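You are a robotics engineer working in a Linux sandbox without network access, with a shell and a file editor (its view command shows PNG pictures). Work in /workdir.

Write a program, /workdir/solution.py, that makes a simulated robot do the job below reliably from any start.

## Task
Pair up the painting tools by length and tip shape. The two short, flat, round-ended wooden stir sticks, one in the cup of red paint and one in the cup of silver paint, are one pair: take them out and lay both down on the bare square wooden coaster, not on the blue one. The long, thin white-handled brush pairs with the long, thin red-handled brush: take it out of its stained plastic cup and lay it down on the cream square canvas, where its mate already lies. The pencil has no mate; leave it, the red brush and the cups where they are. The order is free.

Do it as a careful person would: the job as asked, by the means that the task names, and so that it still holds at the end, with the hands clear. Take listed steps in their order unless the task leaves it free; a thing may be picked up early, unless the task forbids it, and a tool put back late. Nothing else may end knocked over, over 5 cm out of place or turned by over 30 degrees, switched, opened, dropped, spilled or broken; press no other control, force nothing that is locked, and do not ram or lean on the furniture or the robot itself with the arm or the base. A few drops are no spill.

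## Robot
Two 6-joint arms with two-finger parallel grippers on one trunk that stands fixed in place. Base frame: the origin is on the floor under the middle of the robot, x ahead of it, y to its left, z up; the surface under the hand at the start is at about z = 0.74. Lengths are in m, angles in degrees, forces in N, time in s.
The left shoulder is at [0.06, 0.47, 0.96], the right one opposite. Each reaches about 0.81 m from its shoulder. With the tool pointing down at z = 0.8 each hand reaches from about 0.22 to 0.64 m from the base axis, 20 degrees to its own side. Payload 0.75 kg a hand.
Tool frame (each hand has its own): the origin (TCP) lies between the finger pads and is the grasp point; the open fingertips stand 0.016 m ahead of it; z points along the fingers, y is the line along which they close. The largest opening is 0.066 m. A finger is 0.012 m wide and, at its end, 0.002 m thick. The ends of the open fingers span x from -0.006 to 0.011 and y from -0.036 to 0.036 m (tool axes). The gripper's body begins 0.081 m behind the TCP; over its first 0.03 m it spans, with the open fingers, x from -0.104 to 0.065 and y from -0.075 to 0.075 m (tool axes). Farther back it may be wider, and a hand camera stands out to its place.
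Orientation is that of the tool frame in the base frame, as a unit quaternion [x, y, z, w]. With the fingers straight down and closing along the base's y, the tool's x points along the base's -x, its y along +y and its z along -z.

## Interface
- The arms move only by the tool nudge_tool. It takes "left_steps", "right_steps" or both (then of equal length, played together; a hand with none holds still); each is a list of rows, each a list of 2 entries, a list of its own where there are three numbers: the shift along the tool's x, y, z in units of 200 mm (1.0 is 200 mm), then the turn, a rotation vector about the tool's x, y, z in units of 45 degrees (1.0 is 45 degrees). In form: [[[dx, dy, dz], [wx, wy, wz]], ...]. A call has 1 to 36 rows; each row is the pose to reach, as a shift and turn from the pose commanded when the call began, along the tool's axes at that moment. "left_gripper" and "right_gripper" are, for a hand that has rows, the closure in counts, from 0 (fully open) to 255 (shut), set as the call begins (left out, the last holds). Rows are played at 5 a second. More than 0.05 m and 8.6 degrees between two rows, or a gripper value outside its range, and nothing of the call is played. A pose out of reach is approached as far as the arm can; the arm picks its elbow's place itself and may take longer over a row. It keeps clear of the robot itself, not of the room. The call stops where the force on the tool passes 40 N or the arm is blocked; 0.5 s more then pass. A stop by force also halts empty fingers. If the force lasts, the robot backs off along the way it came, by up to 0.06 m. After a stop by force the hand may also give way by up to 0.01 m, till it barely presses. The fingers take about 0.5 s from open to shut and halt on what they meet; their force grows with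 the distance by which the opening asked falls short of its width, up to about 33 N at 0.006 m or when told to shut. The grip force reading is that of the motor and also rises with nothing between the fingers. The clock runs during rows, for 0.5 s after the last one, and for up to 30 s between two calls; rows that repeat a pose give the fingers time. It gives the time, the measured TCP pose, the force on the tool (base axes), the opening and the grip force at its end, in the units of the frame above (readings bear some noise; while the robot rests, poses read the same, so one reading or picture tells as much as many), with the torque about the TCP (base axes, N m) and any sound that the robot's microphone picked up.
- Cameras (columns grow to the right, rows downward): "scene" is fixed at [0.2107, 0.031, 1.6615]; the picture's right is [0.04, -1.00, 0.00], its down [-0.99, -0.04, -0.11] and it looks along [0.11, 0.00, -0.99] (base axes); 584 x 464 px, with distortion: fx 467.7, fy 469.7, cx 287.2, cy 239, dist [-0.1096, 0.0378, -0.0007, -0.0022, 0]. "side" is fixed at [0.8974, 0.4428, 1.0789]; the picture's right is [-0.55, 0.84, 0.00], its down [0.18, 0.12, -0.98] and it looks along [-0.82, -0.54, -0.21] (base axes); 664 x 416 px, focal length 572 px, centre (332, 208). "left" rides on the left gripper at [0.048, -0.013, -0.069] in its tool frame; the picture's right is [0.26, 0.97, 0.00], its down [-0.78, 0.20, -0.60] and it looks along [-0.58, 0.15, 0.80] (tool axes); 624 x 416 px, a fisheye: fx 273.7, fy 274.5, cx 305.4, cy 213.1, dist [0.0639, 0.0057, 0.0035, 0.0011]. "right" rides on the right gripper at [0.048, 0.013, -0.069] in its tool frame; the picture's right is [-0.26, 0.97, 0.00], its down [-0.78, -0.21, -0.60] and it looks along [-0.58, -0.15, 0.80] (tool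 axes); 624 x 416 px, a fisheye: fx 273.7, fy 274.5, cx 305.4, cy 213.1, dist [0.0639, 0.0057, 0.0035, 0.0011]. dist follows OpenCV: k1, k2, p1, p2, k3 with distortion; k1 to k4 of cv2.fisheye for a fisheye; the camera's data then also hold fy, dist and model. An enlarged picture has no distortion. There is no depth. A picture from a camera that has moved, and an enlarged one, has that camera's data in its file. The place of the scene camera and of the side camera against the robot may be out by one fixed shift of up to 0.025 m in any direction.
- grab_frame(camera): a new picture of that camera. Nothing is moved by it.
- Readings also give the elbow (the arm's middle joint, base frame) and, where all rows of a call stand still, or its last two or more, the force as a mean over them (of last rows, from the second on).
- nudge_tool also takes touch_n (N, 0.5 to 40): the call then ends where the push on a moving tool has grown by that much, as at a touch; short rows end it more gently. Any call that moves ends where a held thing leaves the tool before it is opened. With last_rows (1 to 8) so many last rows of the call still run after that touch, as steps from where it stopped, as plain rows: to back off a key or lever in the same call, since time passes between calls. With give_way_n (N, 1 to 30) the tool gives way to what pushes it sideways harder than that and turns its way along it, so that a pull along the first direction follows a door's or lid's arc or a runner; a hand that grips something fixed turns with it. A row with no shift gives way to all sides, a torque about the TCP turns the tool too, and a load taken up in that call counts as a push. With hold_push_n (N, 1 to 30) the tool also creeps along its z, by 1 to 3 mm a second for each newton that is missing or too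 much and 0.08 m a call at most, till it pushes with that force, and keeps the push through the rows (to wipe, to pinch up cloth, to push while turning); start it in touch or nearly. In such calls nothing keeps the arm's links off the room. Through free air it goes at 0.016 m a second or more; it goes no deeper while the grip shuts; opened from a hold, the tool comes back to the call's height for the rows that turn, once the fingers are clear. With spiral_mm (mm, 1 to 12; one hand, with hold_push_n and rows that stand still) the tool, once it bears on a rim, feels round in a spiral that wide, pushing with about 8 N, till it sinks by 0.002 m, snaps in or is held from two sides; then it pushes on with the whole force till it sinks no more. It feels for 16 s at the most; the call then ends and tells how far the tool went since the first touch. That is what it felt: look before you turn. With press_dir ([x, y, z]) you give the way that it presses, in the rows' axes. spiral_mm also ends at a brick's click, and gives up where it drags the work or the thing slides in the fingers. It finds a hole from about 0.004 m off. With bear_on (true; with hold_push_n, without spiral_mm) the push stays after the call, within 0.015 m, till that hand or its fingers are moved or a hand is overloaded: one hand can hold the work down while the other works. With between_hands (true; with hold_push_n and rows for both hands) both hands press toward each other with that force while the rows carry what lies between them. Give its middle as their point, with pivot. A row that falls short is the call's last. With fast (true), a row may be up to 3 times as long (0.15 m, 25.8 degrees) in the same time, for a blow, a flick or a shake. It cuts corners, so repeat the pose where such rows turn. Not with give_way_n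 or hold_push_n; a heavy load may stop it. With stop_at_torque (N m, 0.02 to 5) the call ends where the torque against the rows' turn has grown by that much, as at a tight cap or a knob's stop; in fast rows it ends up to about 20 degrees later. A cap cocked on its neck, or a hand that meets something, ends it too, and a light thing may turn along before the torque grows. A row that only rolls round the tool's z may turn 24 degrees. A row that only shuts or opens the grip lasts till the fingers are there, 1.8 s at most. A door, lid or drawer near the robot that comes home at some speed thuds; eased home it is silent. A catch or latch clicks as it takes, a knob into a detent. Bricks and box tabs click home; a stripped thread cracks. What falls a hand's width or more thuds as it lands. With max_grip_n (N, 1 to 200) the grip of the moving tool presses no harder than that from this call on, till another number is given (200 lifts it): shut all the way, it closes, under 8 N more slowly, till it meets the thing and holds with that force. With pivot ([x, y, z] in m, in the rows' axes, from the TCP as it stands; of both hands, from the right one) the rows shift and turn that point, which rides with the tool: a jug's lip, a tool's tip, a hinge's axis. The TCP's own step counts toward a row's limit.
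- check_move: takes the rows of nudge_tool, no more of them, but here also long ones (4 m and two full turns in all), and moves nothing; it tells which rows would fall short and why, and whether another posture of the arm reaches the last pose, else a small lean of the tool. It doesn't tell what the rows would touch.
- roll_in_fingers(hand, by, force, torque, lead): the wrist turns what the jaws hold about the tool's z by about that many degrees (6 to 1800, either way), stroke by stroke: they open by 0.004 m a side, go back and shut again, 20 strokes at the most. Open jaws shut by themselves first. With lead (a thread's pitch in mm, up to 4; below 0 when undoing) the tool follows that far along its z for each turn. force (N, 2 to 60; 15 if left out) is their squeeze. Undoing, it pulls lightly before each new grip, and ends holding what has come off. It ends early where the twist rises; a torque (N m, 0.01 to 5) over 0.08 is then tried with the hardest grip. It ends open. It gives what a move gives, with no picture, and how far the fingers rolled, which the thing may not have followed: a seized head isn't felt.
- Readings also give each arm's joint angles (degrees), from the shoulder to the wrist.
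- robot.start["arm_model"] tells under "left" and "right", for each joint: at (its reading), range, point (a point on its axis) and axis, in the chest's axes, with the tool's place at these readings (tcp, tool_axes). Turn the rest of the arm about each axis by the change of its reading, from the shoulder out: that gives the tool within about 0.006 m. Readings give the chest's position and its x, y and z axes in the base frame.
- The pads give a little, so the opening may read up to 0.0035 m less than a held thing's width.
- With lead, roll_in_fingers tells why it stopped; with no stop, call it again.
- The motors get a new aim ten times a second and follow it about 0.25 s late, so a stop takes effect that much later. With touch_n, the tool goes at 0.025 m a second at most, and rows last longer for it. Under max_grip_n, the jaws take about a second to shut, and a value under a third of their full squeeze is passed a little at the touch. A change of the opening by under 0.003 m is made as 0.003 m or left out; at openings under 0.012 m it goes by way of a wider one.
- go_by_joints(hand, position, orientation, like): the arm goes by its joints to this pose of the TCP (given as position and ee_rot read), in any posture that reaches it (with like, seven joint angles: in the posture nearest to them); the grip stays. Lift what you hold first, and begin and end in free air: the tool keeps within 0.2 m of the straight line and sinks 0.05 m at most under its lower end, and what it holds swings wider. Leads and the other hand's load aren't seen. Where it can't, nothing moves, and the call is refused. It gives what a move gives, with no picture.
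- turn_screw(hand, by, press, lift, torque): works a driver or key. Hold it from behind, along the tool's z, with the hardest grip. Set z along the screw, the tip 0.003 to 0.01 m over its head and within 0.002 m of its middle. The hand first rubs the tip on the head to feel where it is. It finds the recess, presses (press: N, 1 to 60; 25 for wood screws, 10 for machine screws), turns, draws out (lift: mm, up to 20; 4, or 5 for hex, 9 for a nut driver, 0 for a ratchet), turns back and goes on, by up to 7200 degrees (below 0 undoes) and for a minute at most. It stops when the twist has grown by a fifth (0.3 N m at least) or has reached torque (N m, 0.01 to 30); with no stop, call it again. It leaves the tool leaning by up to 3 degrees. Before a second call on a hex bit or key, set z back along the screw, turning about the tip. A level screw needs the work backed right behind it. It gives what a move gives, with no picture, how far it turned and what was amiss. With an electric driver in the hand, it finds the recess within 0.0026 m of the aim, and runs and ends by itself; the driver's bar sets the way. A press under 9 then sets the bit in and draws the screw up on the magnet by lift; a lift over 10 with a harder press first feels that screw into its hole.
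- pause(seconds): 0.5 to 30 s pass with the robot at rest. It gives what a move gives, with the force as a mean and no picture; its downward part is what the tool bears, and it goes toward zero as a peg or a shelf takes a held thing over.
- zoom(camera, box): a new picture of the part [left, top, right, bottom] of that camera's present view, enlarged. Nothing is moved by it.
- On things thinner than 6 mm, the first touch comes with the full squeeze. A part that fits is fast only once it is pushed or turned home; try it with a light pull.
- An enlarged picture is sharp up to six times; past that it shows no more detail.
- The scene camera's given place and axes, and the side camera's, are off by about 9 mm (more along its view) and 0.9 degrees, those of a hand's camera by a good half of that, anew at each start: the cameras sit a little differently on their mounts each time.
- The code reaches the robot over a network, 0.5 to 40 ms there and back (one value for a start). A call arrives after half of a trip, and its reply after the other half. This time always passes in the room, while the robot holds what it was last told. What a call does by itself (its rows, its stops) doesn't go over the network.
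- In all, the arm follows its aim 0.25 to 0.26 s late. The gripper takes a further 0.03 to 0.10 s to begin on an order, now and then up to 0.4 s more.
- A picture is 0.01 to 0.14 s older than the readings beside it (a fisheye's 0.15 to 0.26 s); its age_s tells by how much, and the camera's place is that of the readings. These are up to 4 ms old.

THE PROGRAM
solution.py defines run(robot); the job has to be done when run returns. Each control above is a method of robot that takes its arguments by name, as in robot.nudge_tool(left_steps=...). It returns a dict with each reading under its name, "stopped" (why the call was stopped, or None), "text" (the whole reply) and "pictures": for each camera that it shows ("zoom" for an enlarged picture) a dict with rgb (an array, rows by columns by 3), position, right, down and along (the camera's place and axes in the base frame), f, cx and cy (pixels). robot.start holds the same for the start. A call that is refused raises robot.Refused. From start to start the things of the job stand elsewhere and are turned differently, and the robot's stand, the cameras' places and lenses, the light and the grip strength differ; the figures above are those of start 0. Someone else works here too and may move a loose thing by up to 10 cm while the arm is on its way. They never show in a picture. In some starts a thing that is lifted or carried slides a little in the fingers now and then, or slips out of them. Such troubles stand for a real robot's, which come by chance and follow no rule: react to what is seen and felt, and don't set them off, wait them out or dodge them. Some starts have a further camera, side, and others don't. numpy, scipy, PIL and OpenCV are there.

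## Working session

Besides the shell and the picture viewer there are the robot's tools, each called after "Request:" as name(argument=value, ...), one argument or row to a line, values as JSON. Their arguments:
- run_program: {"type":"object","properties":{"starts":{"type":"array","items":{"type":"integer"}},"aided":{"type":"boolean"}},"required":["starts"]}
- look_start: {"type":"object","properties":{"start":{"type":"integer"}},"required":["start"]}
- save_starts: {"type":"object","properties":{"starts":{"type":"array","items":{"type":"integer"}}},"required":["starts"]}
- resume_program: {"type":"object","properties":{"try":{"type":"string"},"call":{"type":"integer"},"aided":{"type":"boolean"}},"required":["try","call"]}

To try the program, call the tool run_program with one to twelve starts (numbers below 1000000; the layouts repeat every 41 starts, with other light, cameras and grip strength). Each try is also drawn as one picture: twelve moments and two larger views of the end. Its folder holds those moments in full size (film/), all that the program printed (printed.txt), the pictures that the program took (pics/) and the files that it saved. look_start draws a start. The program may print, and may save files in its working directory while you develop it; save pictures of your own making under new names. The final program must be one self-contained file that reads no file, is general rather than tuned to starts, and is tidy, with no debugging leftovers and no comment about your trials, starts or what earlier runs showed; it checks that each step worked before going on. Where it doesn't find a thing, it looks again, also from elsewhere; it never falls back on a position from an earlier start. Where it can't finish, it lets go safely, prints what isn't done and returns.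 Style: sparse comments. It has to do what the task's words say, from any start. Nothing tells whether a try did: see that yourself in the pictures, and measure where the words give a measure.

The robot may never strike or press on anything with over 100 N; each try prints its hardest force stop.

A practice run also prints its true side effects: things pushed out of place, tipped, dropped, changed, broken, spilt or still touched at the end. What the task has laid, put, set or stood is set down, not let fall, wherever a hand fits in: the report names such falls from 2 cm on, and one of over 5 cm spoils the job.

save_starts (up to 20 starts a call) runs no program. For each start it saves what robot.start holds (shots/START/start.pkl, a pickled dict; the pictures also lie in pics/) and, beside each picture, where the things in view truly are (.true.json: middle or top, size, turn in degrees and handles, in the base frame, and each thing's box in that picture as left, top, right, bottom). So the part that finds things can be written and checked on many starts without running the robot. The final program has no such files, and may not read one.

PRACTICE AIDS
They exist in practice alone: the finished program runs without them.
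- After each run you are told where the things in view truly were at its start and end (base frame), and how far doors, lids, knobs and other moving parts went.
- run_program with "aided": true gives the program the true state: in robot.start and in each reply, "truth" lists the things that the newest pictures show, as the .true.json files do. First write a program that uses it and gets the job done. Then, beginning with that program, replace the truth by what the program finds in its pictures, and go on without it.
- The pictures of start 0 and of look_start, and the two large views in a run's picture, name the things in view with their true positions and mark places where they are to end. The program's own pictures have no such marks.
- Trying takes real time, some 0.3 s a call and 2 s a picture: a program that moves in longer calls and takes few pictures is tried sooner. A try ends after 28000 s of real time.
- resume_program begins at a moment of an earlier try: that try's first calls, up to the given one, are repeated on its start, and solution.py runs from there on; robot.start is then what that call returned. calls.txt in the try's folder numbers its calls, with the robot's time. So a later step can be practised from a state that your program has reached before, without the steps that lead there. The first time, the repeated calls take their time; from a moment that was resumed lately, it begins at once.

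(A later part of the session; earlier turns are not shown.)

```bash
cd /workdir/dev && cat fit.py
```

```text
def balanced(rgb):
    """Colours relative to the white table cover."""
    pixels = rgb[::3, ::3].reshape(-1, 3)
    dim = pixels.min(1)
    bright = pixels[dim >= 0.75 * np.percentile(dim, 93)]
    return (rgb / np.maximum(np.median(bright, 0), 1.0)).astype(np.float32)


def tints(image):
    """Brightness, red over green and green over blue."""
    total = image.sum(-1) / 3 + 0.05
    return image.mean(-1), (image[..., 0] - image[..., 1]) / total, (image[..., 1] - image[..., 2]) / total


def wooden(image):
    light, red, yellow = tints(image)
    brown = (ramp(red + yellow, 0.12, 0.22) * ramp(yellow - 0.35 * red, 0.0, 0.06)
             * ramp(red - 0.15 * yellow, -0.02, 0.03) * ramp(light, 0.12, 0.22))
    overexposed = ramp(image[..., 0], 0.95, 0.99) * ramp(yellow, 0.04, 0.1)
    return np.maximum(brown, overexposed)


def tan(image):
    """Wood, even where glare washes it out."""
    light, red, yellow = tints(image)
    washed = ramp(red + yellow, 0.06, 0.12) * ramp(yellow - 0.35 * red, -0.01, 0.015) * ramp(light, 0.6, 0.75)
    return np.maximum(wooden(image), washed)


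def reddish(image):
    light, red, yellow = tints(image)
    return ramp(red - np.abs(yellow), 0.15, 0.45) * ramp(light, 0.04, 0.1)


def neutral(image):
    _, red, yellow = tints(image)
    return ramp(np.abs(red) + np.abs(yellow), 0.26, 0.14)


def pale(image):
    return neutral(image) * ramp(image.mean(-1), 0.45, 0.65)


def silvery(image):
    light, red, yellow = tints(image)
    dull_or_blue = np.maximum(ramp(light, 0.92, 0.8), ramp(red + yellow, -0.03, -0.08))
    return neutral(image) * dull_or_blue * ramp(light, 0.12, 0.22) * ramp(red + yellow, 0.2, 0.08)


def sooty(image):
    return ramp(image.max(-1), 0.7, 0.4) * (1 - reddish(image))


def purple(image):
    _, red, yellow = tints(image)
    return ramp(np.minimum(red, -yellow), 0.0, 0.08) * (1 - reddish(image))


def grain_of(gx, gy, faint):
    """Edge directions as doubled angles, with strong and weak edges counting alike."""
    xx, yy, xy = (gx ** 2).sum(2), (gy ** 2).sum(2), (gx * gy).sum(2)
    return np.dstack([xx - yy, 2 * xy]) / (xx + yy + faint ** 2)[..., None]


def grain_along(tangents):
    return np.stack([tangents[..., 1] ** 2 - tangents[..., 0] ** 2, -2 * tangents[..., 0] * tangents[..., 1]], -1)


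class Edges:
    """The edges of a view, and outlines fitted to them."""

    def __init__(self, view, hidden=None, faint=0.022):
        self.view, self.faint = view, faint
        self.sharp = balanced(view.rgb)
        self.image = cv2.GaussianBlur(self.sharp, (0, 0), 1.0)
        self.hidden = np.zeros((view.h, view.w), np.float32) if hidden is None else hidden.astype(np.float32)
        self.gx = cv2.Sobel(self.image, cv2.CV_32F, 1, 0) / 8
        self.gy = cv2.Sobel(self.image, cv2.CV_32F, 0, 1) / 8
        self.grain = grain_of(self.gx, self.gy, faint) * (1 - self.hidden)[..., None]
        self.changed = np.ones_like(self.hidden)

    def trace(self, points, tangents):
        p = self.view.project(points)
        return p, unit(self.view.project(points + 2e-4 * tangents) - p)

    def open_at(self, p):
        return self.view.inside(p, 3) & (sample(self.hidden, p) < 0.05)

    def shows(self, colour, points):
        """How much of what is seen at these points has this colour."""
        p = self.view.project(points)
        return share(np.where(self.open_at(p), colour(sample(self.image, p)), np.nan))

    def scan(self, shape, seeds, anchor, radius, keep=5, step=3):
        """Slides each seed across the picture. Gives the best seeds with their shifts."""
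        view = self.view
        scale = view.f[0] / ((anchor - view.origin) @ view.axes[:, 2])
        n = int(np.clip(radius * scale, step, 240) / step)
        pad = 2 * n * step + step
        grain = np.pad(cv2.GaussianBlur(self.grain, (0, 0), step * 0.8), ((pad, pad), (pad, pad), (0, 0)))
        scores = np.zeros((len(seeds), 2 * n + 1, 2 * n + 1), np.float32)
        for score, x in zip(scores, seeds):
            points, tangents, weights = shape(x, view.origin)
            p, t = self.trace(points, tangents)
            near = view.inside(p, -n * step)
            for (u, v), (a, b) in zip(np.rint(p[near]).astype(int) + pad, (grain_along(t) * weights[:, None])[near]):
                patch = grain[v - n * step:v + n * step + 1:step, u - n * step:u + n * step + 1:step]
                score += patch[..., 0] * a + patch[..., 1] * b
        best, which = scores.max(0), scores.argmax(0)
        rows, cols = np.nonzero(best == ndimage.maximum_filter(best, 5))
        return [(np.array(seeds[which[rows[k], cols[k]]], float),
                 view.axes[:, :2] @ [cols[k] - n, rows[k] - n] * step / scale)
                for k in np.argsort(-best[rows, cols])[:keep]]

    def rank(self, points, tangents, weights):
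        """Scores many placements of one outline at once."""
        p, t = self.trace(points, tangents)
        match = (sample(cv2.GaussianBlur(self.grain, (0, 0), 2.5), p) * grain_along(t)).sum(-1)
        return (match * self.view.inside(p)) @ weights

    def nearest(self, p, t, radius):
        normal = np.column_stack([-t[:, 1], t[:, 0]])
        offsets = np.arange(-radius - 0.5, radius + 0.6, 0.5)
        line = p[:, None] + normal[:, None] * offsets[:, None]
        slope = sum(sample(self.gx, line + k * t[:, None]) * normal[:, None, :1]
                    + sample(self.gy, line + k * t[:, None]) * normal[:, None, 1:] for k in (-2.0, 0.0, 2.0)) / 3
        size = np.linalg.norm(slope, axis=2)
        before, here, after = size[:, :-2], size[:, 1:-1], size[:, 2:]
        merit = (here >= before) * (here > after) * here / (here + 2 * self.faint)
        i, k = np.arange(len(p)), (merit * np.exp(-0.6 * (offsets[1:-1] / radius) ** 2)).argmax(1)
        fine = 0.25 * (before[i, k] - after[i, k]) / np.minimum(before[i, k] - 2 * here[i, k] + after[i, k], -1e-9)
        return normal, offsets[1:-1][k] + np.clip(fine, -0.5, 0.5), ramp(merit[i, k], 0.12, 0.4)

    def refine(self, shape, x, spread, radii=(9, 6, 4, 3, 2.5, 2.5)):
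        """Gives the fitted parameters, a score and how well each point lies on an edge (nan if hidden)."""
        x, eye = np.array(x, float), self.view.origin
        for radius in radii:
            points, tangents, weights = shape(x, eye)
            p, t = self.trace(points, tangents)
            normal, offset, trust = self.nearest(p, t, radius)
            trust = trust * weights * self.open_at(p)
            jacobian = np.column_stack([((self.view.project(shape(x + d, eye)[0]) - p) * normal).sum(1) / 0.01
                                        for d in np.diag(spread * 0.01)])
            move, soft = np.zeros(len(x)), max(0.8, radius / 3.5)
            for k in range(4):
                miss = offset - jacobian @ move
                w = trust / (1 + (miss / soft) ** 2 * (k > 0)) / (2.0 * soft) ** 2
                move = np.linalg.solve(jacobian.T @ (w[:, None] * jacobian) + np.eye(len(x)),
                                       jacobian.T @ (w * offset) - x / spread)
            x = x + move * spread
        points, tangents, weights = shape(x, eye)
        p, t = self.trace(points, tangents)
        _, offset, trust = self.nearest(p, t, 3.0)
        support = np.where(self.open_at(p), trust * np.exp(-0.5 * (offset / 1.5) ** 2), np.nan)
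        return x, float(np.nansum(support * weights) - 0.5 * np.sum((x / spread) ** 2)), support


def share(support):
    seen = np.isfinite(support)
    return float(support[seen].mean()) if seen.sum() >= 4 else 0.0


Surface = namedtuple("Surface", "name side top colour")
COASTER = Surface("wooden coaster", 0.095, TABLE + 0.006, wooden)
CANVAS = Surface("canvas", 0.2, TABLE + 0.036, pale)

Cup = namedtuple("Cup", "radius height bead")
PAPER_CUP, PLASTIC_CUP = Cup(0.028, 0.055, 0.001), Cup(0.027, 0.06, 0.001)


class Stick:
    """The build of a tool, measured from its clean end, and how it leans in a cup."""

    flat, length, half_thick = True, 0.114, 0.001
    profile = ([0.0, 0.114], [0.00475, 0.00475])
    cup, tilt, middle, in_view = PAPER_CUP, 36.0, (0.0175, 0.051), 0.058
    grip, spacing, goal = 0.02, 0.026, COASTER
    clean, marked = np.linspace(0.004, 0.05, 12), np.linspace(0.08, 0.108, 12)

    def __init__(self, name, handle, mark, paint):
        self.name, self.handle, self.mark, self.paint = name, handle, mark, paint

    def outline(self, tip, axes, eye, length):
        """axes: x from the clean end toward the other, y across, z out of the upper face."""
        ends = [(tip, -1.0)] + ([(tip + axes[:, 0] * self.length, 1.0)] if length >= self.length and self.flat else [])
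        s = np.linspace(0.005, min(length, self.length - 0.005), int(length / 0.0025))
        half, wide = np.interp(s, *self.profile)[:, None], self.profile[1][0]
        spine = tip + s[:, None] * axes[:, 0]
        across = axes[:, 1] if self.flat else unit(np.cross(eye - tip, axes[:, 0]))
        points = [spine + across * half, spine - across * half]
        tangents = [np.tile(axes[:, 0], (2 * len(s), 1))]
        outward = [np.tile(across, (len(s), 1)), np.tile(-across, (len(s), 1))]
        a = np.radians(np.linspace(-66, 66, 7))[:, None]
        for end, sign in ends:
            out, deep = (sign * axes[:, 0], 0.0045) if self.flat else (unit(np.cross(eye - tip, across)), wide)
            points.append(end - sign * axes[:, 0] * deep + out * deep * np.cos(a) + across * wide * np.sin(a))
            tangents.append(unit(across * wide * np.cos(a) - out * deep * np.sin(a)))
            outward.append(out * wide * np.cos(a) + across * deep * np.sin(a))
        points, outward = np.vstack(points), np.vstack(outward)
        if self.flat:
            sight = unit(eye - points)
            lean = -(sight * unit(outward)).sum(1) * np.sign(sight @ axes[:, 2])
            points = points + np.clip(lean * 30, -1, 1)[:, None] * self.half_thick * axes[:, 2]
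        return points, np.vstack(tangents), np.r_[np.ones(2 * len(s)), np.full(len(points) - 2 * len(s), 2.0)]


class Brush(Stick):
    flat, length, half_thick = False, 0.16, 0.004
    profile = ([0.0, 0.01, 0.03, 0.05, 0.07, 0.09, 0.094, 0.148, 0.16],
               [0.0024, 0.0029, 0.0035, 0.0039, 0.004, 0.004, 0.0038, 0.0033, 0.001])
    cup, tilt, middle, in_view = PLASTIC_CUP, 30.0, (0.0253, 0.074), 0.116
    grip, spacing, goal = 0.05, 0.042, CANVAS
    clean, marked = np.linspace(0.008, 0.08, 12), np.r_[np.linspace(0.096, 0.114, 7), np.linspace(0.146, 0.153, 4)]


TOOLS = (Brush("white brush", pale, sooty, purple),
         Stick("silver stir stick", tan, silvery, sooty),
         Stick("red stir stick", tan, reddish, reddish))


class Rod:
    """Where a tool is: its clean end, its axes and the middle of its cup's rim, if it stands in one."""

    def __init__(self, tool, tip, axes, rim=None, upright=np.eye(3)):
        self.tool, self.tip, self.axes, self.rim, self.upright = tool, tip, axes, rim, upright
        self.standing = rim is not None
        self.middle = self.at(tool.length / 2)

    @staticmethod
    def through(tool, middle, azimuth, slope, rim=None):
        axes = turn(UP * np.radians(azimuth)) @ turn([0.0, np.radians(slope), 0.0])
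        return Rod(tool, middle - axes[:, 0] * tool.length / 2, axes, rim)

    @staticmethod
    def between(tool, tip, end):
        return Rod.through(tool, (tip + end) / 2, bearing(end - tip), np.degrees(np.arcsin(unit(tip - end)[2])))

    @staticmethod
    def leaning(tool, place, azimuth):
        foot = np.r_[place[:2], TABLE]
        middle = foot - heading(azimuth) * tool.middle[0] + UP * tool.middle[1]
        return Rod.through(tool, middle, azimuth, 90 - tool.tilt, foot + UP * tool.cup.height)

    def at(self, distance):
        return self.tip + np.multiply.outer(distance, self.axes[:, 0])

    def spine(self):
        return self.at(np.linspace(0, self.tool.length, 17))

    def extent(self):
        if not self.standing:
            return self.spine()
        return np.vstack([self.tip, self.rim + heading(np.arange(0, 360, 45)) * self.tool.cup.radius])

    def moved(self, x):
        pivot, spin = self.rim if self.standing else self.middle, turn(x[3:6])
        return Rod(self.tool, pivot + x[:3] + spin @ (self.tip - pivot), spin @ self.axes @ turn([x[6], 0.0, 0.0]),
                   pivot + x[:3] if self.standing else None, spin @ self.upright)

    def shape(self, x, eye):
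        rod, tool = self.moved(x), self.tool
        points, tangents, weights = tool.outline(rod.tip, rod.axes, eye, tool.in_view if rod.standing else tool.length)
        if rod.standing:
            ring, along, ones = rim_outline(rod.rim + x[7:10], rod.upright, tool.cup, x[10:12], eye)
            return np.vstack([points, ring]), np.vstack([tangents, along]), np.r_[weights, ones / 2]
        return points, tangents, weights

    def likeness(self, edges):
        """How well the colours along it suit the tool."""
        clean = edges.shows(self.tool.handle, self.at(self.tool.clean))
        marked = self.tool.marked[self.tool.marked < (self.tool.in_view if self.standing else np.inf)]
        if not len(marked):
            return clean
        return min(clean, edges.shows(self.tool.mark, self.at(marked)), 1 - self.stray_red(edges))

    def stray_red(self, edges):
        """Tells the tools that have no red part from the red brush."""
        return 0.0 if self.tool.mark is reddish else float(ramp(edges.shows(reddish, self.spine()), 0.08, 0.24))


RIM_POINTS = 72


def rim_outline(centre, axes, cup, oval, eye):
    a = np.linspace(0, 2 * np.pi, RIM_POINTS // 2, endpoint=False)[:, None]
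    ring = centre + (axes[:, 0] * np.cos(a) + axes[:, 1] * np.sin(a)) * (
        cup.radius + oval[0] * np.cos(2 * a) + oval[1] * np.sin(2 * a))
    along = axes[:, 1] * np.cos(a) - axes[:, 0] * np.sin(a)
    out = unit(np.cross(along, eye - ring)) * cup.bead
    return np.vstack([ring + out, ring - out]), np.vstack([along, along]), np.ones(RIM_POINTS)


def locate_rod(edges, rod, spread, angles):
    """Fits a tool, with its cup's rim, near where it is expected. Gives it and the support for the fit."""
    eye, tool, angles = edges.view.origin, rod.tool, np.radians(np.broadcast_to(angles, 3))
    radius = 2.2 * spread[0] + 0.1 * angles[0]
    spread = np.r_[spread, angles, 0.12 if tool.flat else 1e-3]
    starts = []
    if rod.standing:
        spread = np.r_[spread, [0.0015] * 3, 0.001, 0.001]
        points, tangents, weights = tool.outline(rod.tip, rod.axes, eye, tool.in_view)
        spins = np.random.default_rng(0).normal(0, 1.3, (4000, 3)) * angles
        spins[:, 2] = wrap(spins[:, 2], 2 * np.pi)
        turns = Rotation.from_rotvec(spins).as_matrix().transpose(0, 2, 1)

        def rim(x, _):
            return rim_outline(rod.rim + x[:3], rod.upright, tool.cup, x[3:], eye)

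        seeds = [np.r_[unit(rod.rim - eye) * d, 0, 0] for d in np.linspace(-0.7, 0.7, 7) * radius]
        for x, shift in edges.scan(rim, seeds, rod.rim, radius, keep=4):
            x[:3] += shift
            x = edges.refine(rim, x, np.r_[spread[:3] + 0.05 * angles[0], 0.001, 0.001], (6, 4, 3))[0]
            scores = edges.rank(rod.rim + x[:3] + (points - rod.rim) @ turns, tangents @ turns, weights)
            for k in np.argsort(0.3 * ((spins / angles) ** 2).sum(1) - scores)[:2]:
                starts.append(np.r_[x[:3], spins[k], np.zeros(4), turn(-2 * UP * spins[k, 2])[:2, :2] @ x[3:]])
    else:
        seeds = [np.r_[unit(rod.middle - eye) * d * spread[2], rod.axes[:, 1] * b * angles[0] + UP * a * angles[2], 0]
                 for d in (-1.5, 0.0, 1.5) for a in np.linspace(-2, 2, 9) for b in (-1.2, 0.0, 1.2)]
        for x, shift in edges.scan(rod.shape, seeds, rod.middle, radius, keep=8):
            x[:3] += shift
            starts.append(x)

    def merit(fit):
        return fit[1] + 25 * rod.moved(fit[0]).likeness(edges)

    best = max((edges.refine(rod.shape, x, spread) for x in starts), key=merit)
    if not rod.standing:
        # A lying tool's shadow has much the same outline, so the places to either side are tried too.
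        across = np.r_[unit(np.cross(rod.moved(best[0]).axes[:, 0], eye - rod.middle)), np.zeros(4)]
        starts = [best[0] + across * d for d in (-0.009, -0.005, 0.005, 0.009)] + [np.zeros(7)]
        best = max([best] + [edges.refine(rod.shape, x, spread, (5, 4, 3, 2.5)) for x in starts], key=merit)
    x, _, support = best
    LOG('  rod', tool.name, x[:3] * 1e3, np.degrees(x[3:7]), share(support[:-RIM_POINTS] if rod.standing else support), share(support[-RIM_POINTS:]) if rod.standing else '', 'like', rod.moved(x).likeness(edges))
    if rod.standing:
        return rod.moved(x), min(share(support[:-RIM_POINTS]), 1.6 * share(support[-RIM_POINTS:]))
    LOG('    ends', np.round([share(support[-14:-7]), share(support[-7:])], 2))
    return rod.moved(x), min(share(support), share(support[-14:]) + 0.15 if tool.flat else 1.0, 1 - rod.moved(x).stray_red(edges))


class Square:
    """The coaster or the canvas, by the middle of its top."""

    def __init__(self, surface, centre, axes, marks=None):
        self.surface, self.centre, self.axes, self.marks = surface, centre, axes, marks or {}

    def place(self, local):
        return self.centre + local @ self.axes.T

    def local(self, points):
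        return (points - self.centre) @ self.axes

    def covers(self, points, border=0.0):
        return np.abs(self.local(points)[..., :2]).max(-1) < self.surface.side / 2 + border

    def spread(self, part, count=7):
        steps = np.linspace(-0.5, 0.5, count) * part * self.surface.side
        return self.place(lattice(steps, steps, (0.0,)))

    def moved(self, x):
        return Square(self.surface, self.centre + x[:3], turn(x[3:6]) @ self.axes, self.marks)

    def sides(self):
        outward = np.repeat(heading(np.arange(0, 360, 90)), 20, 0) @ self.axes.T
        tangents = np.cross(self.axes[:, 2], outward)
        steps = np.tile(np.linspace(-0.46, 0.46, 20), 4)[:, None]
        return self.centre + (outward / 2 + tangents * steps) * self.surface.side, tangents, outward

    def shape(self, x, eye):
        square = self.moved(x)
        points, tangents, outward = square.sides()
        facing = ((eye - self.centre) * outward).sum(1) > self.surface.side / 2
        drop = facing[:, None] * (self.surface.top - TABLE) * square.axes[:, 2]
        return points - drop, tangents, np.ones(len(points))


def finger_mask(view, p, axes, gap):
    section = [(0.005, 0.002, FINGER_TIP), (0.013, 0.011, -0.014), (0.021, 0.028, -0.042)]
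    mask = np.zeros((view.h, view.w), np.uint8)
    for side in (-1, 1):
        hull = np.vstack([lattice((-x, x), side * (gap / 2 + np.array([0.0, y])), (z,)) for x, y, z in section])
        pixels = np.clip(view.project(p + hull @ axes.T), -5e3, 5e3)
        cv2.fillConvexPoly(mask, cv2.convexHull(np.rint(pixels).astype(np.int32)), 1)
    return cv2.dilate(mask, np.ones((11, 11), np.uint8))


def fingertip_outline():
    points, tangents, y = [], [], OPEN / 2
    lines = (((0.005, y, FINGER_TIP), (-0.005, y, FINGER_TIP), 0.2, 5),
             ((0.005, y + 0.0008, FINGER_TIP), (0.0123, y + 0.01, -0.014), 0.05, 10),
             ((-0.005, y, FINGER_TIP), (-0.013, y + 0.0015, -0.014), 0.05, 10))
    for side in (-1, 1):
        for a, b, first, count in lines:
            a, b = np.multiply(a, (1, side, 1)), np.multiply(b, (1, side, 1))
            points += [a + (b - a) * t for t in np.linspace(first, 0.8, count)]
            tangents += [unit(b - a)] * count
    return np.array(points), np.array(tangents)


def fit_mount(view, p, axes):
    """How a hand camera lies against its stated place, seen from the open fingers: a shift and a turn in tool axes."""
    points, tangents = fingertip_outline()
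    eye = axes.T @ (view.origin - p)

    def shape(x, _):
        spin = turn(x[3:6])
        return p + ((points - eye - x[:3]) @ spin + eye) @ axes.T, tangents @ spin @ axes.T, np.ones(len(points))

    edges = Edges(view, faint=0.1)
    seeds = [np.r_[axes.T @ view.axes[:, 2] * d, np.zeros(3)] for d in np.arange(-0.021, 0.022, 0.003)]
    fits = []
    for x, shift in edges.scan(shape, seeds, p + axes[:, 2] * FINGER_TIP, 0.014, step=2):
        x[:3] -= axes.T @ shift
        fits.append(edges.refine(shape, x, np.repeat([0.006, 0.007], 3), (5, 4, 3, 2.5, 2.5)))
    x, _, support = max(fits, key=itemgetter(1))
    return x, min(share(half) for half in np.split(support, 2))
```

```bash
cd /workdir/dev && cat find.py dbg.py drops.py sub.py sm.py lg.sh
```

```text
class Overhead:
    """A view redrawn as from straight above, true for things at the height of centre."""

    def __init__(self, edges, centre, reach, cell=0.0025):
        n = np.ceil(np.broadcast_to(reach, 2) / cell).astype(int)
        fine = np.dstack(np.mgrid[-2 * n[0]:2 * n[0] + 2, -2 * n[1]:2 * n[1] + 2, 0:1][..., 0])
        points = centre + (fine - [0.5, 0.5, 0.0]) * cell / 2
        pixels = edges.view.project(points)
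        size = (2 * n[1] + 1, 2 * n[0] + 1)
        self.cell, self.points = cell, cv2.resize(points, size, interpolation=cv2.INTER_AREA)
        self.image = cv2.resize(sample(edges.sharp, pixels), size, interpolation=cv2.INTER_AREA)
        self.changed = sample(edges.changed, pixels[::2, ::2])
        self.seen = cv2.erode(edges.open_at(pixels)[::2, ::2].astype(np.float32), np.ones((3, 3), np.uint8))
        gx, gy = (cv2.Sobel(self.image, cv2.CV_32F, *order) / 8 for order in ((0, 1), (1, 0)))
        self.grain = cv2.GaussianBlur(grain_of(gx, gy, 0.025) * self.seen[..., None], (0, 0), 0.8)

    def mean(self, field, offsets, weights=1.0):
        """For each cell, the mean of field at these offsets from it."""
        cells = np.rint(offsets[:, :2] / self.cell).astype(int)
        n = np.abs(cells).max()
        kernel = np.zeros((2 * n + 1, 2 * n + 1), np.float32)
        np.add.at(kernel, tuple((cells + n).T), weights / len(cells))
        return cv2.filter2D((field * self.seen).astype(np.float32), -1, kernel, borderType=cv2.BORDER_CONSTANT)

    def edged(self, offsets, tangents):
        return sum(self.mean(self.grain[..., k], offsets, grain_along(tangents)[:, k]) for k in (0, 1))

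    def peaks(self, score, azimuths, keep, apart):
        """The best places for a pattern, as (score, place, azimuth)."""
        best, which = np.full(self.seen.shape, -np.inf), np.zeros(self.seen.shape)
        for azimuth in azimuths:
            scores = score(azimuth)
            which[scores > best] = azimuth
            best = np.maximum(best, scores)
        rows, cols = np.nonzero(best == ndimage.maximum_filter(best, 2 * int(apart / self.cell) + 1))
        return [(best[rows[k], cols[k]], self.points[rows[k], cols[k]], which[rows[k], cols[k]])
                for k in np.argsort(-best[rows, cols])[:keep]]


WORK_MIDDLE, WORK_REACH = np.array([0.5, 0.0, 0.0]), (0.33, 0.62)


def workspace(frame, z):
    return Overhead(frame, WORK_MIDDLE + UP * z, WORK_REACH)


def guess_squares(top, surface, azimuths, keep=3):
    colour = surface.colour(top.image)
    brush = cv2.dilate(reddish(top.image), np.ones((5, 5), np.uint8))

    def score(azimuth):
        square = Square(surface, np.zeros(3), turn(UP * np.radians(azimuth)))
        points, tangents, outward = square.sides()
        inner = top.mean(colour, square.spread(0.86, 15))
        if surface is COASTER:
            return top.edged(points, tangents) + 0.6 * inner - 0.4 * top.mean(colour, points + outward * 0.009)
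        return top.edged(points, tangents) + 0.4 * inner + 0.2 * ramp(top.mean(brush, square.spread(0.9, 21)), 0, 0.02)

    return [(value, Square(surface, place, turn(UP * np.radians(azimuth))))
            for value, place, azimuth in top.peaks(score, azimuths, keep, 0.03)]


def fit_square(edges, square, spread, angle):
    """Gives the fitted square, and the support for each of its sides (0 where hidden)."""
    spread = np.r_[spread, np.radians([angle, angle, 5.0])]
    depths = [np.r_[unit(square.centre - edges.view.origin) * d * spread[2], np.zeros(3)] for d in (0.0, -1.0, 1.0)]
    x, _, support = max((edges.refine(square.shape, x, spread, (22, 14, 9, 6, 4, 3, 2.5)) for x in depths),
                        key=itemgetter(1))
    sides = np.array([share(side) for side in np.split(support, 4)])
    LOG('  square', square.surface.name, square.centre, x[:3] * 1e3, np.degrees(x[3:]), sides, edges.shows(square.surface.colour, square.moved(x).spread(0.8)))
    return square.moved(x), sides


def find_square(camera, frame, surface):
    """Gives the square and a close-up of it in which it lies at its true height, or None."""
    best, found = 2.5, None
    for value, guess in guess_squares(workspace(frame, surface.top), surface, np.arange(0, 90, 3.0)):
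        LOG('  guess', surface.name, value, guess.centre)
        if value < 0.5 or best > 3.1:
            break
        edges = camera.close_up(guess.spread(1.0, 2), 0.035)
        square, sides = fit_square(edges, guess, [0.008, 0.008, 0.015], camera.doubt)
        quality = sides.sum() + 2 * min(sides.min(), 0.25)
        if quality > best and edges.shows(surface.colour, square.spread(0.8)) > 0.6:
            best, found = quality, (square, edges)
    if not found:
        return None
    square, edges = found
    centre, level = edges.view.at_height(square.centre, surface.top), levelling(square.axes[:, 2])
    edges.view.origin = centre + level @ (edges.view.origin - square.centre)
    edges.view.axes = level @ edges.view.axes
    square = Square(surface, centre, level @ square.axes)
    if surface is CANVAS:
        square.marks = find_marks(edges, square)
    return square, edges


def refind_coaster(camera, coaster):
    """The coaster as a hand camera sees it from just above, levelled about the hand. Also gives that turn."""
    frame, p = camera.frame(), camera.hand.p
    azimuths, fits = bearing(coaster.axes[:, 0]) + np.arange(-44, 46, 4.0), []
    for height in (-0.009, 0.0, 0.009, 0.018):
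        for _, guess in guess_squares(Overhead(frame, coaster.centre + UP * height, 0.14, 0.002), COASTER, azimuths, 2):
            fitted, sides = fit_square(frame, guess, [0.008, 0.008, 0.008], camera.doubt)
            corner = np.minimum(sides, np.roll(sides, 1)).max()
            if corner > 0.45 and sides.sum() > 1.4 and frame.shows(tan, fitted.spread(0.8)) > 0.5:
                border = frame.shows(wooden, fitted.centre + 0.95 * (fitted.sides()[0] - fitted.centre))
                fits.append((sides.sum() + 1.5 * border - 20 * abs(fitted.centre[2] - coaster.centre[2]), fitted))
    if not fits:
        return None, None
    fitted = max(fits, key=itemgetter(0))[1]
    level = levelling(fitted.axes[:, 2])
    return Square(COASTER, p + level @ (fitted.centre - p), level @ fitted.axes, coaster.marks), level


def find_marks(edges, canvas):
    """The red and the black parts of the brush that lies on the canvas, in the canvas's axes."""
    top = Overhead(edges, canvas.centre + UP * 0.004, 0.14, 0.002)
    over = (top.seen > 0) & canvas.covers(top.points, -0.008)
    return {colour: canvas.local(top.points[over & (colour(top.image) > 0.6)]) for colour in (reddish, sooty)}


def refind_canvas(camera, canvas):
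    """From just above, the canvas's pale edges hardly show, so it is placed by the brush on it."""
    top = Overhead(camera.frame(), canvas.centre + UP * 0.004, 0.17, 0.002)
    matched = seen = np.zeros_like(top.seen)
    for colour, local in canvas.marks.items():
        if len(local):
            field = cv2.dilate(colour(top.image), np.ones((3, 3), np.uint8))
            matched = matched + top.mean(field - 0.7 * ndimage.uniform_filter(field, 15), local @ canvas.axes.T)
            seen = seen + top.mean(top.seen, local @ canvas.axes.T)
    distance = np.linalg.norm(top.points - canvas.centre, axis=2)
    cell = np.unravel_index(np.argmax(matched - 0.25 * seen - 2.0 * distance), distance.shape)
    LOG('  marks', top.points[cell] - canvas.centre, matched[cell], seen[cell])
    if matched[cell] < max(0.12, 0.3 * seen[cell]):
        return None, None
    return Square(CANVAS, top.points[cell] - UP * 0.004, canvas.axes, canvas.marks), np.eye(3)


def find_cups(frame):
    """Round rims of a cup's size, each with how much it shows of every tool's paint."""
    top = workspace(frame, TABLE + PAPER_CUP.height)
    radial = heading(np.arange(0, 360, 5.0))
    rims = top.edged(np.vstack([radial * 0.024, radial * 0.027]), np.tile(np.cross(UP, radial), (2, 1)))
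    cups = []
    for value, place, _ in top.peaks(lambda _: rims, (0,), 10, 0.04):
        inside = place + np.vstack([radial * 0.008, radial * 0.016])
        if value > 0.22:
            cups.append((value, place, {tool: frame.shows(tool.paint, inside) for tool in TOOLS}))
    LOG('  cups', [(round(float(v), 2), p[:2].round(3).tolist(), np.round(list(c.values()), 1).tolist()) for v, p, c in cups])
    return cups


def seek_standing(camera, cups, tool):
    """Like the other searches, yields what might be the tool as (quality, rod)."""
    likely = [(value + np.sqrt(paints[tool]), place) for value, place, paints in cups
              if paints[tool] > 0.25 or (value > 0.45 and max(paints.values()) < 0.7)]
    for _, place in sorted(likely, key=lambda cup: -cup[0])[:3]:
        tips = np.array([Rod.leaning(tool, place, azimuth).tip for azimuth in range(0, 360, 45)])
        edges = camera.close_up(np.vstack([tips, place]), 0.012)
        rod, support = locate_rod(edges, Rod.leaning(tool, place, 0.0), [0.006, 0.006, 0.02],
                                  (camera.doubt + 1.0, camera.doubt + 1.0, 150.0))
        paint = edges.shows(tool.paint, rod.rim + heading(np.arange(0, 360, 10)) * 0.013) if tool.flat else 1.0
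        rim = edges.view.at_height(rod.rim, TABLE + tool.cup.height)
        yield (min(support - 0.08, rod.likeness(edges) + 0.1, paint + 0.3),
               Rod.leaning(tool, rim, bearing(rod.axes[:, 0])))


def guess_lying(top, tool, keep):
    handle, mark = tool.handle(top.image), tool.mark(top.image)
    stray = reddish(top.image) * (tool.mark is not reddish)

    def score(azimuth):
        rod = Rod.through(tool, np.zeros(3), azimuth, 0.0)
        points, tangents, _ = tool.outline(rod.tip, rod.axes, UP, tool.length)
        marked, side = rod.at(tool.marked), rod.axes[:, 1] * 0.0095
        contrast = top.mean(mark, np.vstack([marked, marked + side, marked - side]),
                            np.repeat([3.0, -1.5, -1.5], len(marked)))
        return ((top.edged(points, tangents) + 0.5 * contrast - 2 * top.mean(stray, rod.spine())).clip(min=0.0)
                * (0.2 + 0.8 * top.mean(handle, rod.at(tool.clean)))
                * (0.2 + 0.8 * ramp(top.mean(top.changed, rod.spine()), 0.1, 0.5)))

    guesses = top.peaks(score, np.arange(0, 360, 5.0), keep, 0.012)
    LOG('  lying?', tool.name, [(round(float(v), 2), p[:2].round(3).tolist(), int(a)) for v, p, a in guesses])
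    return [Rod.through(tool, place, azimuth, 0.0) for value, place, azimuth in guesses if value > 0.25]


def resting(view, rod, squares):
    """The pose of a tool seen along these lines of sight: flat on a square or the table, or propped on a square."""
    tool, line = rod.tool, rod.at(np.linspace(0, rod.tool.length, 41))
    heights = np.full(2, TABLE + tool.half_thick)
    for square in squares:
        over = square.covers(np.array([view.at_height(point, square.surface.top) for point in line]))
        if over[20]:
            heights[:] = square.surface.top + tool.half_thick
            break
        if over.any():
            k = np.flatnonzero(over)
            end, run = (0, 40 - k[-1]) if k[0] < 20 else (1, k[0])
            heights[end] += (square.surface.top - TABLE) * 40 / run
    return Rod.between(tool, view.at_height(line[0], heights[0]), view.at_height(line[-1], heights[1]))


def judge_lying(edges, guess, squares, spread, angles):
    rod, support = locate_rod(edges, guess, spread, angles)
    return support * np.sqrt(rod.likeness(edges)), resting(edges.view, rod, squares)


def seek_laid(square, edges, tool):
    top = Overhead(edges, square.centre + UP * tool.half_thick, square.surface.side / 2 + 0.07, 0.0015)
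    for guess in guess_lying(top, tool, 3):
        yield judge_lying(edges, guess, [square], [0.003, 0.003, 0.004], (2.0, 2.0, 2.0))


def seek_lying(camera, frame, tool, squares):
    for guess in guess_lying(workspace(frame, TABLE + 0.01), tool, 8):
        yield judge_lying(camera.close_up(guess.extent(), 0.03), guess, squares, [0.005, 0.005, 0.025], (6.0, 6.0, 3.0))


def likeliest(candidates):
    best, found = 0.62, None
    for quality, rod in candidates:
        LOG('  candidate', rod.tool.name, rod.standing, rod.middle, round(bearing(rod.axes[:, 0])), round(np.degrees(np.arcsin(-rod.axes[2, 0]))), quality)
        if quality > best:
            best, found = quality, rod
        if best > 0.75:
            break
    return found


def find_clutter(frame):
    """Points where something other than the bare table shows: all of them, and those of bulky things."""
    top = workspace(frame, TABLE + 0.02)
    busy = ((pale(top.image) < 0.4) & (top.seen > 0)).astype(np.uint8)
    disc = cv2.getStructuringElement(cv2.MORPH_ELLIPSE, (9, 9))
    bulky = cv2.morphologyEx(cv2.morphologyEx(busy, cv2.MORPH_CLOSE, np.ones((3, 3), np.uint8)), cv2.MORPH_OPEN, disc)
    return top.points[(busy > 0) | (top.seen == 0)], top.points[bulky > 0]


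class Camera:
    """The fixed camera, shifted to agree with what the hands have measured."""

    doubt = 1.0

    def __init__(self, robot, name):
        self.robot, self.name = robot, name
        self.lens = View(robot.start["pictures"][name])
        self.shift = np.zeros(3)

    def stated(self):
        return copy.copy(self.lens)

    def corrected(self, view):
        view.origin = view.origin + self.shift
        return view

    def hidden(self, view):
        return None

    def edges(self, picture):
        view = self.corrected(View(picture))
        return Edges(view, self.hidden(view))

    def frame(self):
        return self.edges(self.robot.grab_frame(camera=self.name)["pictures"][self.name])

    def close_up(self, points, border):
        """An enlarged picture round these points."""
        view = self.corrected(self.stated())
        pixels = view.project(np.vstack([points + sign * border * view.axes[:, k] for sign in (-1, 1) for k in (0, 1)]))
        low, high, size = pixels.min(0), pixels.max(0), np.array([view.w, view.h])
        half = np.clip((high - low).max() / 2, view.w / 12, 190)
        middle = np.clip((low + high) / 2, half, size - half)
        box = [int(v) for v in np.r_[middle - half, middle + half]]
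        return self.edges(self.robot.zoom(camera=self.name, box=box)["pictures"]["zoom"])


class HandCamera(Camera):
    """A hand's camera, placed where the fingers show it to be."""

    doubt = 4.0

    def __init__(self, robot, hand):
        super().__init__(robot, hand.name)
        self.hand, self.mount, self.certainty = hand, np.zeros(6), 0.0
        self.seat = hand.axes.T @ (self.lens.origin - hand.p), hand.axes.T @ self.lens.axes

    def stated(self):
        view = copy.copy(self.lens)
        view.origin, view.axes = self.hand.p + self.hand.axes @ self.seat[0], self.hand.axes @ self.seat[1]
        return view

    def corrected(self, view):
        view.origin = view.origin + self.hand.axes @ self.mount[:3]
        view.axes = turn(self.hand.axes @ self.mount[3:]) @ view.axes
        return view

    def hidden(self, view):
        return finger_mask(view, self.hand.p, self.hand.axes, self.hand.gap)

    def calibrate(self):
        if self.certainty < 0.8 and self.hand.gap > OPEN - 0.002:
            view = View(self.robot.grab_frame(camera=self.name)["pictures"][self.name])
            mount, certainty = fit_mount(view, self.hand.p, self.hand.axes)
            LOG('  mount', mount[:3] * 1e3, certainty)
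            if certainty > max(self.certainty, 0.55):
                self.mount, self.certainty = mount, certainty


import pickle, time, os
np.set_printoptions(precision=3, suppress=True, linewidth=200)
_LOG, _KEPT, _TRUTH, _ROBOT = [], [], {}, []
_NAMES = {'white brush': 'art brush', 'silver stir stick': 'silver stir stick', 'red stir stick': 'red stir stick', 'wooden coaster': 'square coaster', 'canvas': 'stretched canvas'}


def LOG(*a):
    _LOG.append(' '.join(str(np.round(x, 4)) if isinstance(x, (float, np.floating)) else str(x) for x in a))


def KEEP(tag, hand):
    _KEPT[-1].update(tag=tag, hand=hand and hand.name, p=hand and hand.p, axes=hand and hand.axes, gap=hand and hand.gap, mount=hand and hand.camera.mount)


def SURVEY(job):
    L = job.layout
    for k, v in list(L.squares.items()) + list(L.rods.items()):
        c = v.centre if isinstance(v, Square) else v.middle
        t = _TRUTH.get(_NAMES[k.name])
        LOG('SEEN', k.name, c, round(bearing(v.axes[:, 0])), getattr(v, 'standing', ''), isinstance(v, Rod) and L.done(k), *(('err', (c - t['centre']) * 1e3, t['yaw'], t['tilt']) if t else ()))


def TRUTH(tag, hand, hold):
    if _TRUTH and _NAMES[hold.tool.name] in _TRUTH:
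        _ROBOT[0].grab_frame(camera='scene'); _KEPT.pop()
        t = _TRUTH[_NAMES[hold.tool.name]]; rod = hold.rod_in(hand.p, hand.axes)
        LOG('TRUTH', tag, t['centre'], t['yaw'], t['tilt'], t.get('foot_top_z'), 'exp', rod.middle, round(bearing(rod.axes[:, 0]) - 90), round(np.degrees(np.arccos(-rod.axes[2, 0]))), 'across', round(wrap(t['yaw'] - bearing(hand.axes[:, 1]), 180)))


class _Spy:
    def __init__(s, robot):
        s._r = robot; s.start = robot.start; s.Refused = robot.Refused; s.n = 0; s.read = robot.start
        if robot.start.get('time_s', 0) > 1 or 'arm_model' not in robot.start:
            s.start = dict(pickle.load(open('/workdir/shots/0/start.pkl', 'rb')), **robot.pause(seconds=0.5))
            s.start['pictures'] = {c: robot.grab_frame(camera=c)['pictures'][c] for c in ('scene', 'left', 'right')}
            init = Job.__init__
            def again(self, r):
                init(self, r); self.handled = set(TOOLS)
            Job.__init__ = again
    def __getattr__(s, name):
        def call(**kw):
            r = getattr(s._r, name)(**kw); s.n += 1
            for t in r.get('truth') or []: _TRUTH[t['name']] = t
            if 'left_position' in r: s.read = r
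            if r.get('stopped') or 'sound' in r.get('text', '') or 'short' in r.get('text', ''): _LOG.append('TEXT ' + ' | '.join(l for l in r['text'].split('\n') if not l.startswith(('left_', 'right_', 'chest', 'time_s')))[:600])
            for c, p in (r.get('pictures') or {}).items():
                _KEPT.append(dict(pic=p, cam=kw.get('camera'), zoom=name == 'zoom', n=s.n, tag='', truth=dict(_TRUTH), read={k: v for k, v in s.read.items() if k not in ('pictures', 'truth', 'text', 'arm_model')}))
                _LOG.append(f'  pic {len(_KEPT) - 1} call {s.n} {name} {kw}')
            return r
        return call


_run = run


def run(robot):
    try:
        _ROBOT.append(_Spy(robot))
        _run(_ROBOT[0])
    finally:
        open('log.txt', 'w').write('\n'.join(_LOG) + '\n')
        pickle.dump(_KEPT, open('log.pkl', 'wb'))


_go, _carry, _dropped = Hand.go, Job.carry, set()


def _carry_drop(self, plan):
    tool = plan.hold.tool
    if tool in _dropped:
        return _carry(self, plan)
    _dropped.add(tool)
    rng = np.random.default_rng(int(abs(plan.hand.p[0]) * 1e4) + 1)

    def go(hand, *waypoints, step=0.03, **options):
        if len(waypoints) < 4:
            return _go(hand, *waypoints, step=step, **options)
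        k = int(rng.uniform(0.1, 1.0) * len(waypoints))
        hand.play(hand.route(waypoints[:max(k, 1)], step))
        LOG('DROP', tool.name, k, len(waypoints), hand.p)
        hand.hold = None
        hand.play(hand.route(waypoints[k:k + 3], step), gap=0.02)
        raise Interrupted('test drop')
    Hand.go = go
    try:
        _carry(self, plan)
    finally:
        Hand.go = _go


Job.carry = _carry_drop
def sub(f,a,b):
    f='/workdir/dev/'+f+'.py'; s=open(f).read(); assert s.count(a)==1,(f,a,s.count(a)); open(f,'w').write(s.replace(a,b))
def between(f,a,b,new):
    f='/workdir/dev/'+f+'.py'; s=open(f).read(); assert s.count(a)==1,(f,a,s.count(a)); i=s.index(a); j=s.index(b,i); open(f,'w').write(s[:i]+new+s[j:])
import sys,glob,re,os
nums=lambda l:[float(x) for x in re.findall(r'-?\d+\.?\d*(?:e-?\d+)?',l)]
for d in sorted(glob.glob('/workdir/runs/'+sys.argv[1]+'*'),key=lambda d:(d.split('_start')[0],int(d.split('start')[-1]))):
    if not os.path.exists(d+'/log.txt'): print(d,'no log'); continue
    t=open(d+'/log.txt').read(); L=t.split('\n'); ev=[]
    for l in L:
        w=l.split()
        if l.startswith('PLAN') and not l.startswith('PLAN lay'):
            k=[i for i,x in enumerate(w) if x in('left','right')]
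            ev.append('\n   '+w[1]+(' %s %s/%.0f/%s c%s'%(w[k[0]][0],w[k[0]+1],float(w[k[0]+2])*1e3,w[k[0]+3],w[-1][:4]) if k else ' NOPLAN(%s)'%w[-1]))
        if l.startswith('gripped'): n=nums(l); ev.append('g%.1f/%.0f/%.0f'%(n[0]*1e3,n[1]*1e3,n[3]*1e3))
        if l.startswith('refound'): ev.append('rf-' if 'None' in l else 'rf%.0f'%(nums(l)[0]**2+nums(l)[1]**2)**.5)
        if l.startswith('down'): ev.append('dn%.0f'%nums(l)[2])
        if l.startswith('DROP'): ev.append('DROP')
        if l.startswith('CRASH'): ev.append('CRASH')
        if l.startswith('TEXT') and ('stopped' in l or 'sound' in l): ev.append('['+l.split('|')[-1][:70]+']')
    out=' '.join(ev)
    print(d.split('/')[-1],'surv',t.count('SEEN wooden'),'frames',t.count("grab_frame {'camera': 'scene'}"),out if len(sys.argv)>2 else out.replace('\n  ',' |'))
#!/bin/bash
# lg.sh run [extra exclusion]
grep -vE "^  (guess|square|cups|pic|  ends${2:+|$2})" /workdir/runs/$1/log.txt | sed -E 's/ +/ /g' | cut -c1-${W:-170}
```

```bash
cd /workdir && ls runs | tail -30; grep -nE "move|carry|PLAN|TRUTH|down|gripped|DROP" runs/019*start21/log.txt | sed -E 's/ +/ /g' | cut -c1-190 | sed -n '45,110p'
```

```text
009_start15
010_start16
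010_start17
010_start18
010_start19
010_start20
010_start21
010_start22
010_start23
010_start24
010_start25
011_start21
012_start21
013_start21
014_start13
014_start16
014_start20
014_start21
015_start13
015_start4
016_start13
017_start13
017_start4
017_start45
017_start54
018_start4
019_start13
019_start16
019_start20
019_start21
170:TRUTH hover [0.355, 0.264, 0.816] -89.0 89 [0.809, 0.823] exp [0.352 0.256 0.819] -91 90 across 2
172: move left 3 [0.293 0.255 0.814] [ 2.792 -0.564 5.481] 0.9799 0.0044 [1.4, 1.0, 6.0] None 94.0
173: move left 5 [0.293 0.254 0.8 ] [ 4.438 -2.997 6.722] 1.2798 0.0044 [2.8, -2.0, 6.8] None 95.5
174: move left 2 [0.293 0.254 0.796] [ 4.638 -2.797 6.922] 1.2798 0.0044 [2.6, -1.9, 7.3] None 96.4
175: move left 2 [0.293 0.254 0.792] [ 4.638 -3.097 6.522] 1.2607 0.0044 [2.7, -2.0, 6.2] None 97.3
176: move left 2 [0.293 0.254 0.789] [ 4.438 -3.397 7.322] 1.5082 0.0044 [2.7, -1.7, 16.9] None 98.2
177:down [ 1.646 -2.832 -3.159] [0.351 0.255 0.776] -1.5028
179:TRUTH down [0.356, 0.26, 0.776] -89.0 90 [0.77, 0.782] exp [0.353 0.252 0.777] -92 91 across 3
180: move left 2 [0.29 0.256 0.791] [-2.4 2.5 -5.7] 1.0564 0.0044 [-1.7, 1.0, -10.0] None 99.1
181: move left 3 [0.291 0.256 0.792] [-2.1 1.9 -4.9] 0.9022 0.0173 [4.4, -3.6, -6.4] None 100.5
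182: move left 3 [0.289 0.257 0.84 ] [-3.8 3.4 -6.7] 0.9022 0.0175 [-0.3, 2.1, -10.8] None 101.6
183: move left 15 [0.268 0.579 1.047] [-2.3 -0.9 -2.9] 0.9857 0.0655 [-8.0, -6.5, -8.9] None 105.1
209:PLAN silver stir stick 26 right 58 0.02 0.0 [ 0.516 -0.04 0.746] 104.874 0.0 4.4593
210: move right 21 [ 0.373 -0.069 0.913] [1.331 3.749 9.147] 0.7054 0.066 [4.9, 6.1, 5.9] None 116.5
216: move right 5 [ 0.383 -0.077 0.86 ] [-0.569 4.159 8.107] 1.0636 0.066 [3.8, 5.9, 5.9] None 118.7
219: move right 4 [ 0.387 -0.095 0.819] [-0.54 3.636 4.294] 0.6042 0.066 [4.9, 9.2, 3.3] None 120.5
224:TRUTH open [0.383, -0.077, 0.791] 11.0 36 [0.744, 0.838] exp [ 0.383 -0.077 0.784] 13 34 across -1
225: move right 7 [ 0.387 -0.097 0.816] [-0.84 1.736 1.994] 0.4173 0.0064 [1.8, 3.3, 2.1] None 125.8
227:TRUTH closed [0.382, -0.078, 0.791] 9.0 35 [0.744, 0.838] exp [ 0.382 -0.079 0.782] 13 34 across -3
228:gripped 0.0064 0.0211 59.3183 -0.0022
229: move right 8 [ 0.39 -0.117 0.877] [ -1.634 2.064 -11.753] 1.0257 0.0067 [13.2, 21.0, -3.1] None 127.9
230: move right 3 [ 0.388 -0.12 0.887] [ -3.734 -1.536 -15.599] 1.8158 0.0067 [-1.9, -1.6, -8.4] None 129.0
231:PLAN lay silver stir stick [ 0.526 -0.03 0.746] 94.874 0.0 7.1961
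232:carry heights [97 97 94 90 86 62 27 27 27 27 27 27 27]
233: move right 2 [ 0.388 -0.12 0.895] [ -3.634 -1.336 -15.224] 1.6829 0.0067 [-1.9, -1.8, -8.5] None 130.7
234: move right 15 [ 0.526 -0.062 0.828] [-2.17 2.27 3.522] 0.3285 0.0067 [-27.0, -18.3, 0.5] None 134.2
235:DROP silver stir stick 12 13 [ 0.526 -0.062 0.828]
236: move right 3 [ 0.529 -0.06 0.806] [0.83 3.97 8.551] 0.8608 0.0196 [6.2, 4.5, 4.9] None 135.4
237: move right 3 [ 0.529 -0.06 0.806] [0.73 3.77 8.051] 0.8608 0.0196 [4.5, 4.0, 5.6] None 136.5
238: move right 4 [ 0.522 -0.066 0.807] [ -6.17 -1.43 -21.049] 2.1009 0.0196 [-3.9, -2.4, -7.1] None 137.8
239: move right 4 [ 0.522 -0.065 0.834] [ -6.17 -1.33 -22.549] 2.4052 0.0196 [-4.1, -2.7, -8.3] None 139.1
240: move right 22 [ 0.271 -0.581 1.044] [ 1.1 -1.3 -5.8] 1.8153 0.066 [2.8, -1.0, -7.2] None 144.0
267:PLAN silver stir stick 18 left -124 0.0775 0 [ 0.549 -0.021 0.746] 124.8643 0.0 6.1923
268: move left 21 [0.518 0.032 0.837] [ 0.302 -1.609 7.196] 0.6214 0.0655 [2.4, -3.3, 5.1] None 155.9
272: move left 4 [0.534 0.015 0.801] [0.122 2.118 3.697] 0.4865 0.0655 [-18.2, 16.3, 3.5] None 158.3
276: move left 3 [0.544 0.003 0.787] [2.098 1.553 3.487] 0.345 0.0655 [-19.6, 18.9, 3.7] None 159.9
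280: move left 3 [0.544 0.002 0.787] [2.698 1.053 3.887] 0.3558 0.0294 [-5.9, 6.9, 2.7] None 162.6
281: move left 5 [ 0.549 -0.005 0.773] [1.652 2.037 2.332] 0.2841 0.0294 [-21.1, 19.4, 5.2] None 164.1
282: move left 2 [ 0.549 -0.006 0.769] [1.452 1.437 2.732] 0.3284 0.0294 [-19.6, 17.9, 6.3] None 165.0
283: move left 2 [ 0.55 -0.007 0.769] [2.252 0.637 6.732] 0.1861 0.0294 [-17.3, 16.9, 8.6] None 165.9
285:TRUTH open [0.569, -0.023, 0.747] 43.0 90 [0.746, 0.748] exp [ 0.569 -0.029 0.757] 41 90 across 2
286: move left 7 [ 0.551 -0.007 0.769] [3.252 0.137 6.532] 0.2941 0.0085 [-6.5, 8.6, 7.2] None 168.7
288:TRUTH closed [0.57, -0.025, 0.747] 40.0 90 [0.746, 0.748] exp [ 0.57 -0.029 0.757] 41 90 across -1
289:gripped 0.0085 0.0754 -123.8788 0.0169
290: move left 4 [ 0.546 -0.003 0.769] [ -1.348 4.237 -23.368] 1.7393 0.0085 [22.3, -19.7, -9.4] None 170.0
291: move left 4 [ 0.544 -0.002 0.794] [ -3.348 5.837 -28.068] 2.6016 0.0085 [2.3, -1.0, -8.1] None 171.3
292:PLAN lay silver stir stick [ 0.549 -0.021 0.746] 124.8643 0.0 0.8492
293:carry heights [0 0 0]
294: move left 5 [0.529 0.005 0.774] [ -4.521 2.829 -23.076] 2.4363 0.0085 [21.2, -19.9, -8.0] None 173.2
305:TRUTH hover [0.545, -0.014, 0.752] 34.0 90 [0.751, 0.753] exp [ 0.544 -0.018 0.759] 35 91 across -1
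308: move left 3 [ 0.527 -0.014 0.796] [ 0.601 2.381 -2.265] 0.6371 0.0085 [-16.1, 14.4, 2.0] None 175.6
309: move left 3 [ 0.522 -0.015 0.782] [1.524 1.734 4.345] 0.2665 0.0085 [-18.5, 17.2, 4.6] None 176.7
310: move left 5 [ 0.524 -0.016 0.769] [ 3.546 -0.713 10.956] 0.6299 0.0085 [-17.9, 16.5, 9.5] None 178.3
311: move left 2 [ 0.525 -0.017 0.769] [ 4.546 -1.713 14.856] 0.8442 0.0085 [-15.7, 14.9, 11.3] None 179.2
312:down [ 3.022 -3.447 13.511] [ 0.536 -0.038 0.739] 120.695
314:TRUTH down [0.538, -0.038, 0.747] 31.0 90 [0.746, 0.749] exp [ 0.538 -0.042 0.755] 31 89 across 0
315: move left 2 [ 0.523 -0.016 0.769] [-1.3 1. -7.5] 0.8637 0.0085 [-3.5, 3.6, -2.5] None 180.1
316: move left 3 [ 0.523 -0.017 0.77 ] [-1.5 0.7 -7. ] 0.8637 0.0175 [4.5, -5.9, -2.3] None 181.4
317: move left 3 [ 0.52 -0.013 0.8 ] [ -4.7 4. -27.1] 2.5247 0.0177 [2.6, -4.1, -8.9] None 182.6
318: move left 2 [ 0.52 -0.013 0.82 ] [ -4.2 3.9 -27.1] 2.5477 0.0177 [-2.0, 2.3, -8.2] None 183.5
319: move left 23 [0.27 0.58 1.043] [-0.1 0. -7.4] 1.8688 0.0655 [0.6, -2.2, -8.4] None 188.6
346:PLAN red stir stick 28 left 54 0.02 0.0 [ 0.499 -0.06 0.746] 300.931 0.0 1.2898
347: move left 16 [0.341 0.08 0.912] [3.174 0.894 6.922] 1.0456 0.0655 [2.4, -1.0, 5.8] None 199.0
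351: move left 5 [0.336 0.084 0.852] [-0.153 -1.009 -2.788] 0.5771 0.0655 [8.7, -9.7, 0.5] None 201.1
352: move left 2 [0.338 0.087 0.853] [ -2.28 -0.112 -10.998] 1.7207 0.0655 [9.6, -10.4, -6.0] None 202.0
355: move left 4 [0.337 0.076 0.836] [ 2.296 -0.072 3.624] 0.41 0.0655 [5.2, -5.0, 2.6] None 203.9
```

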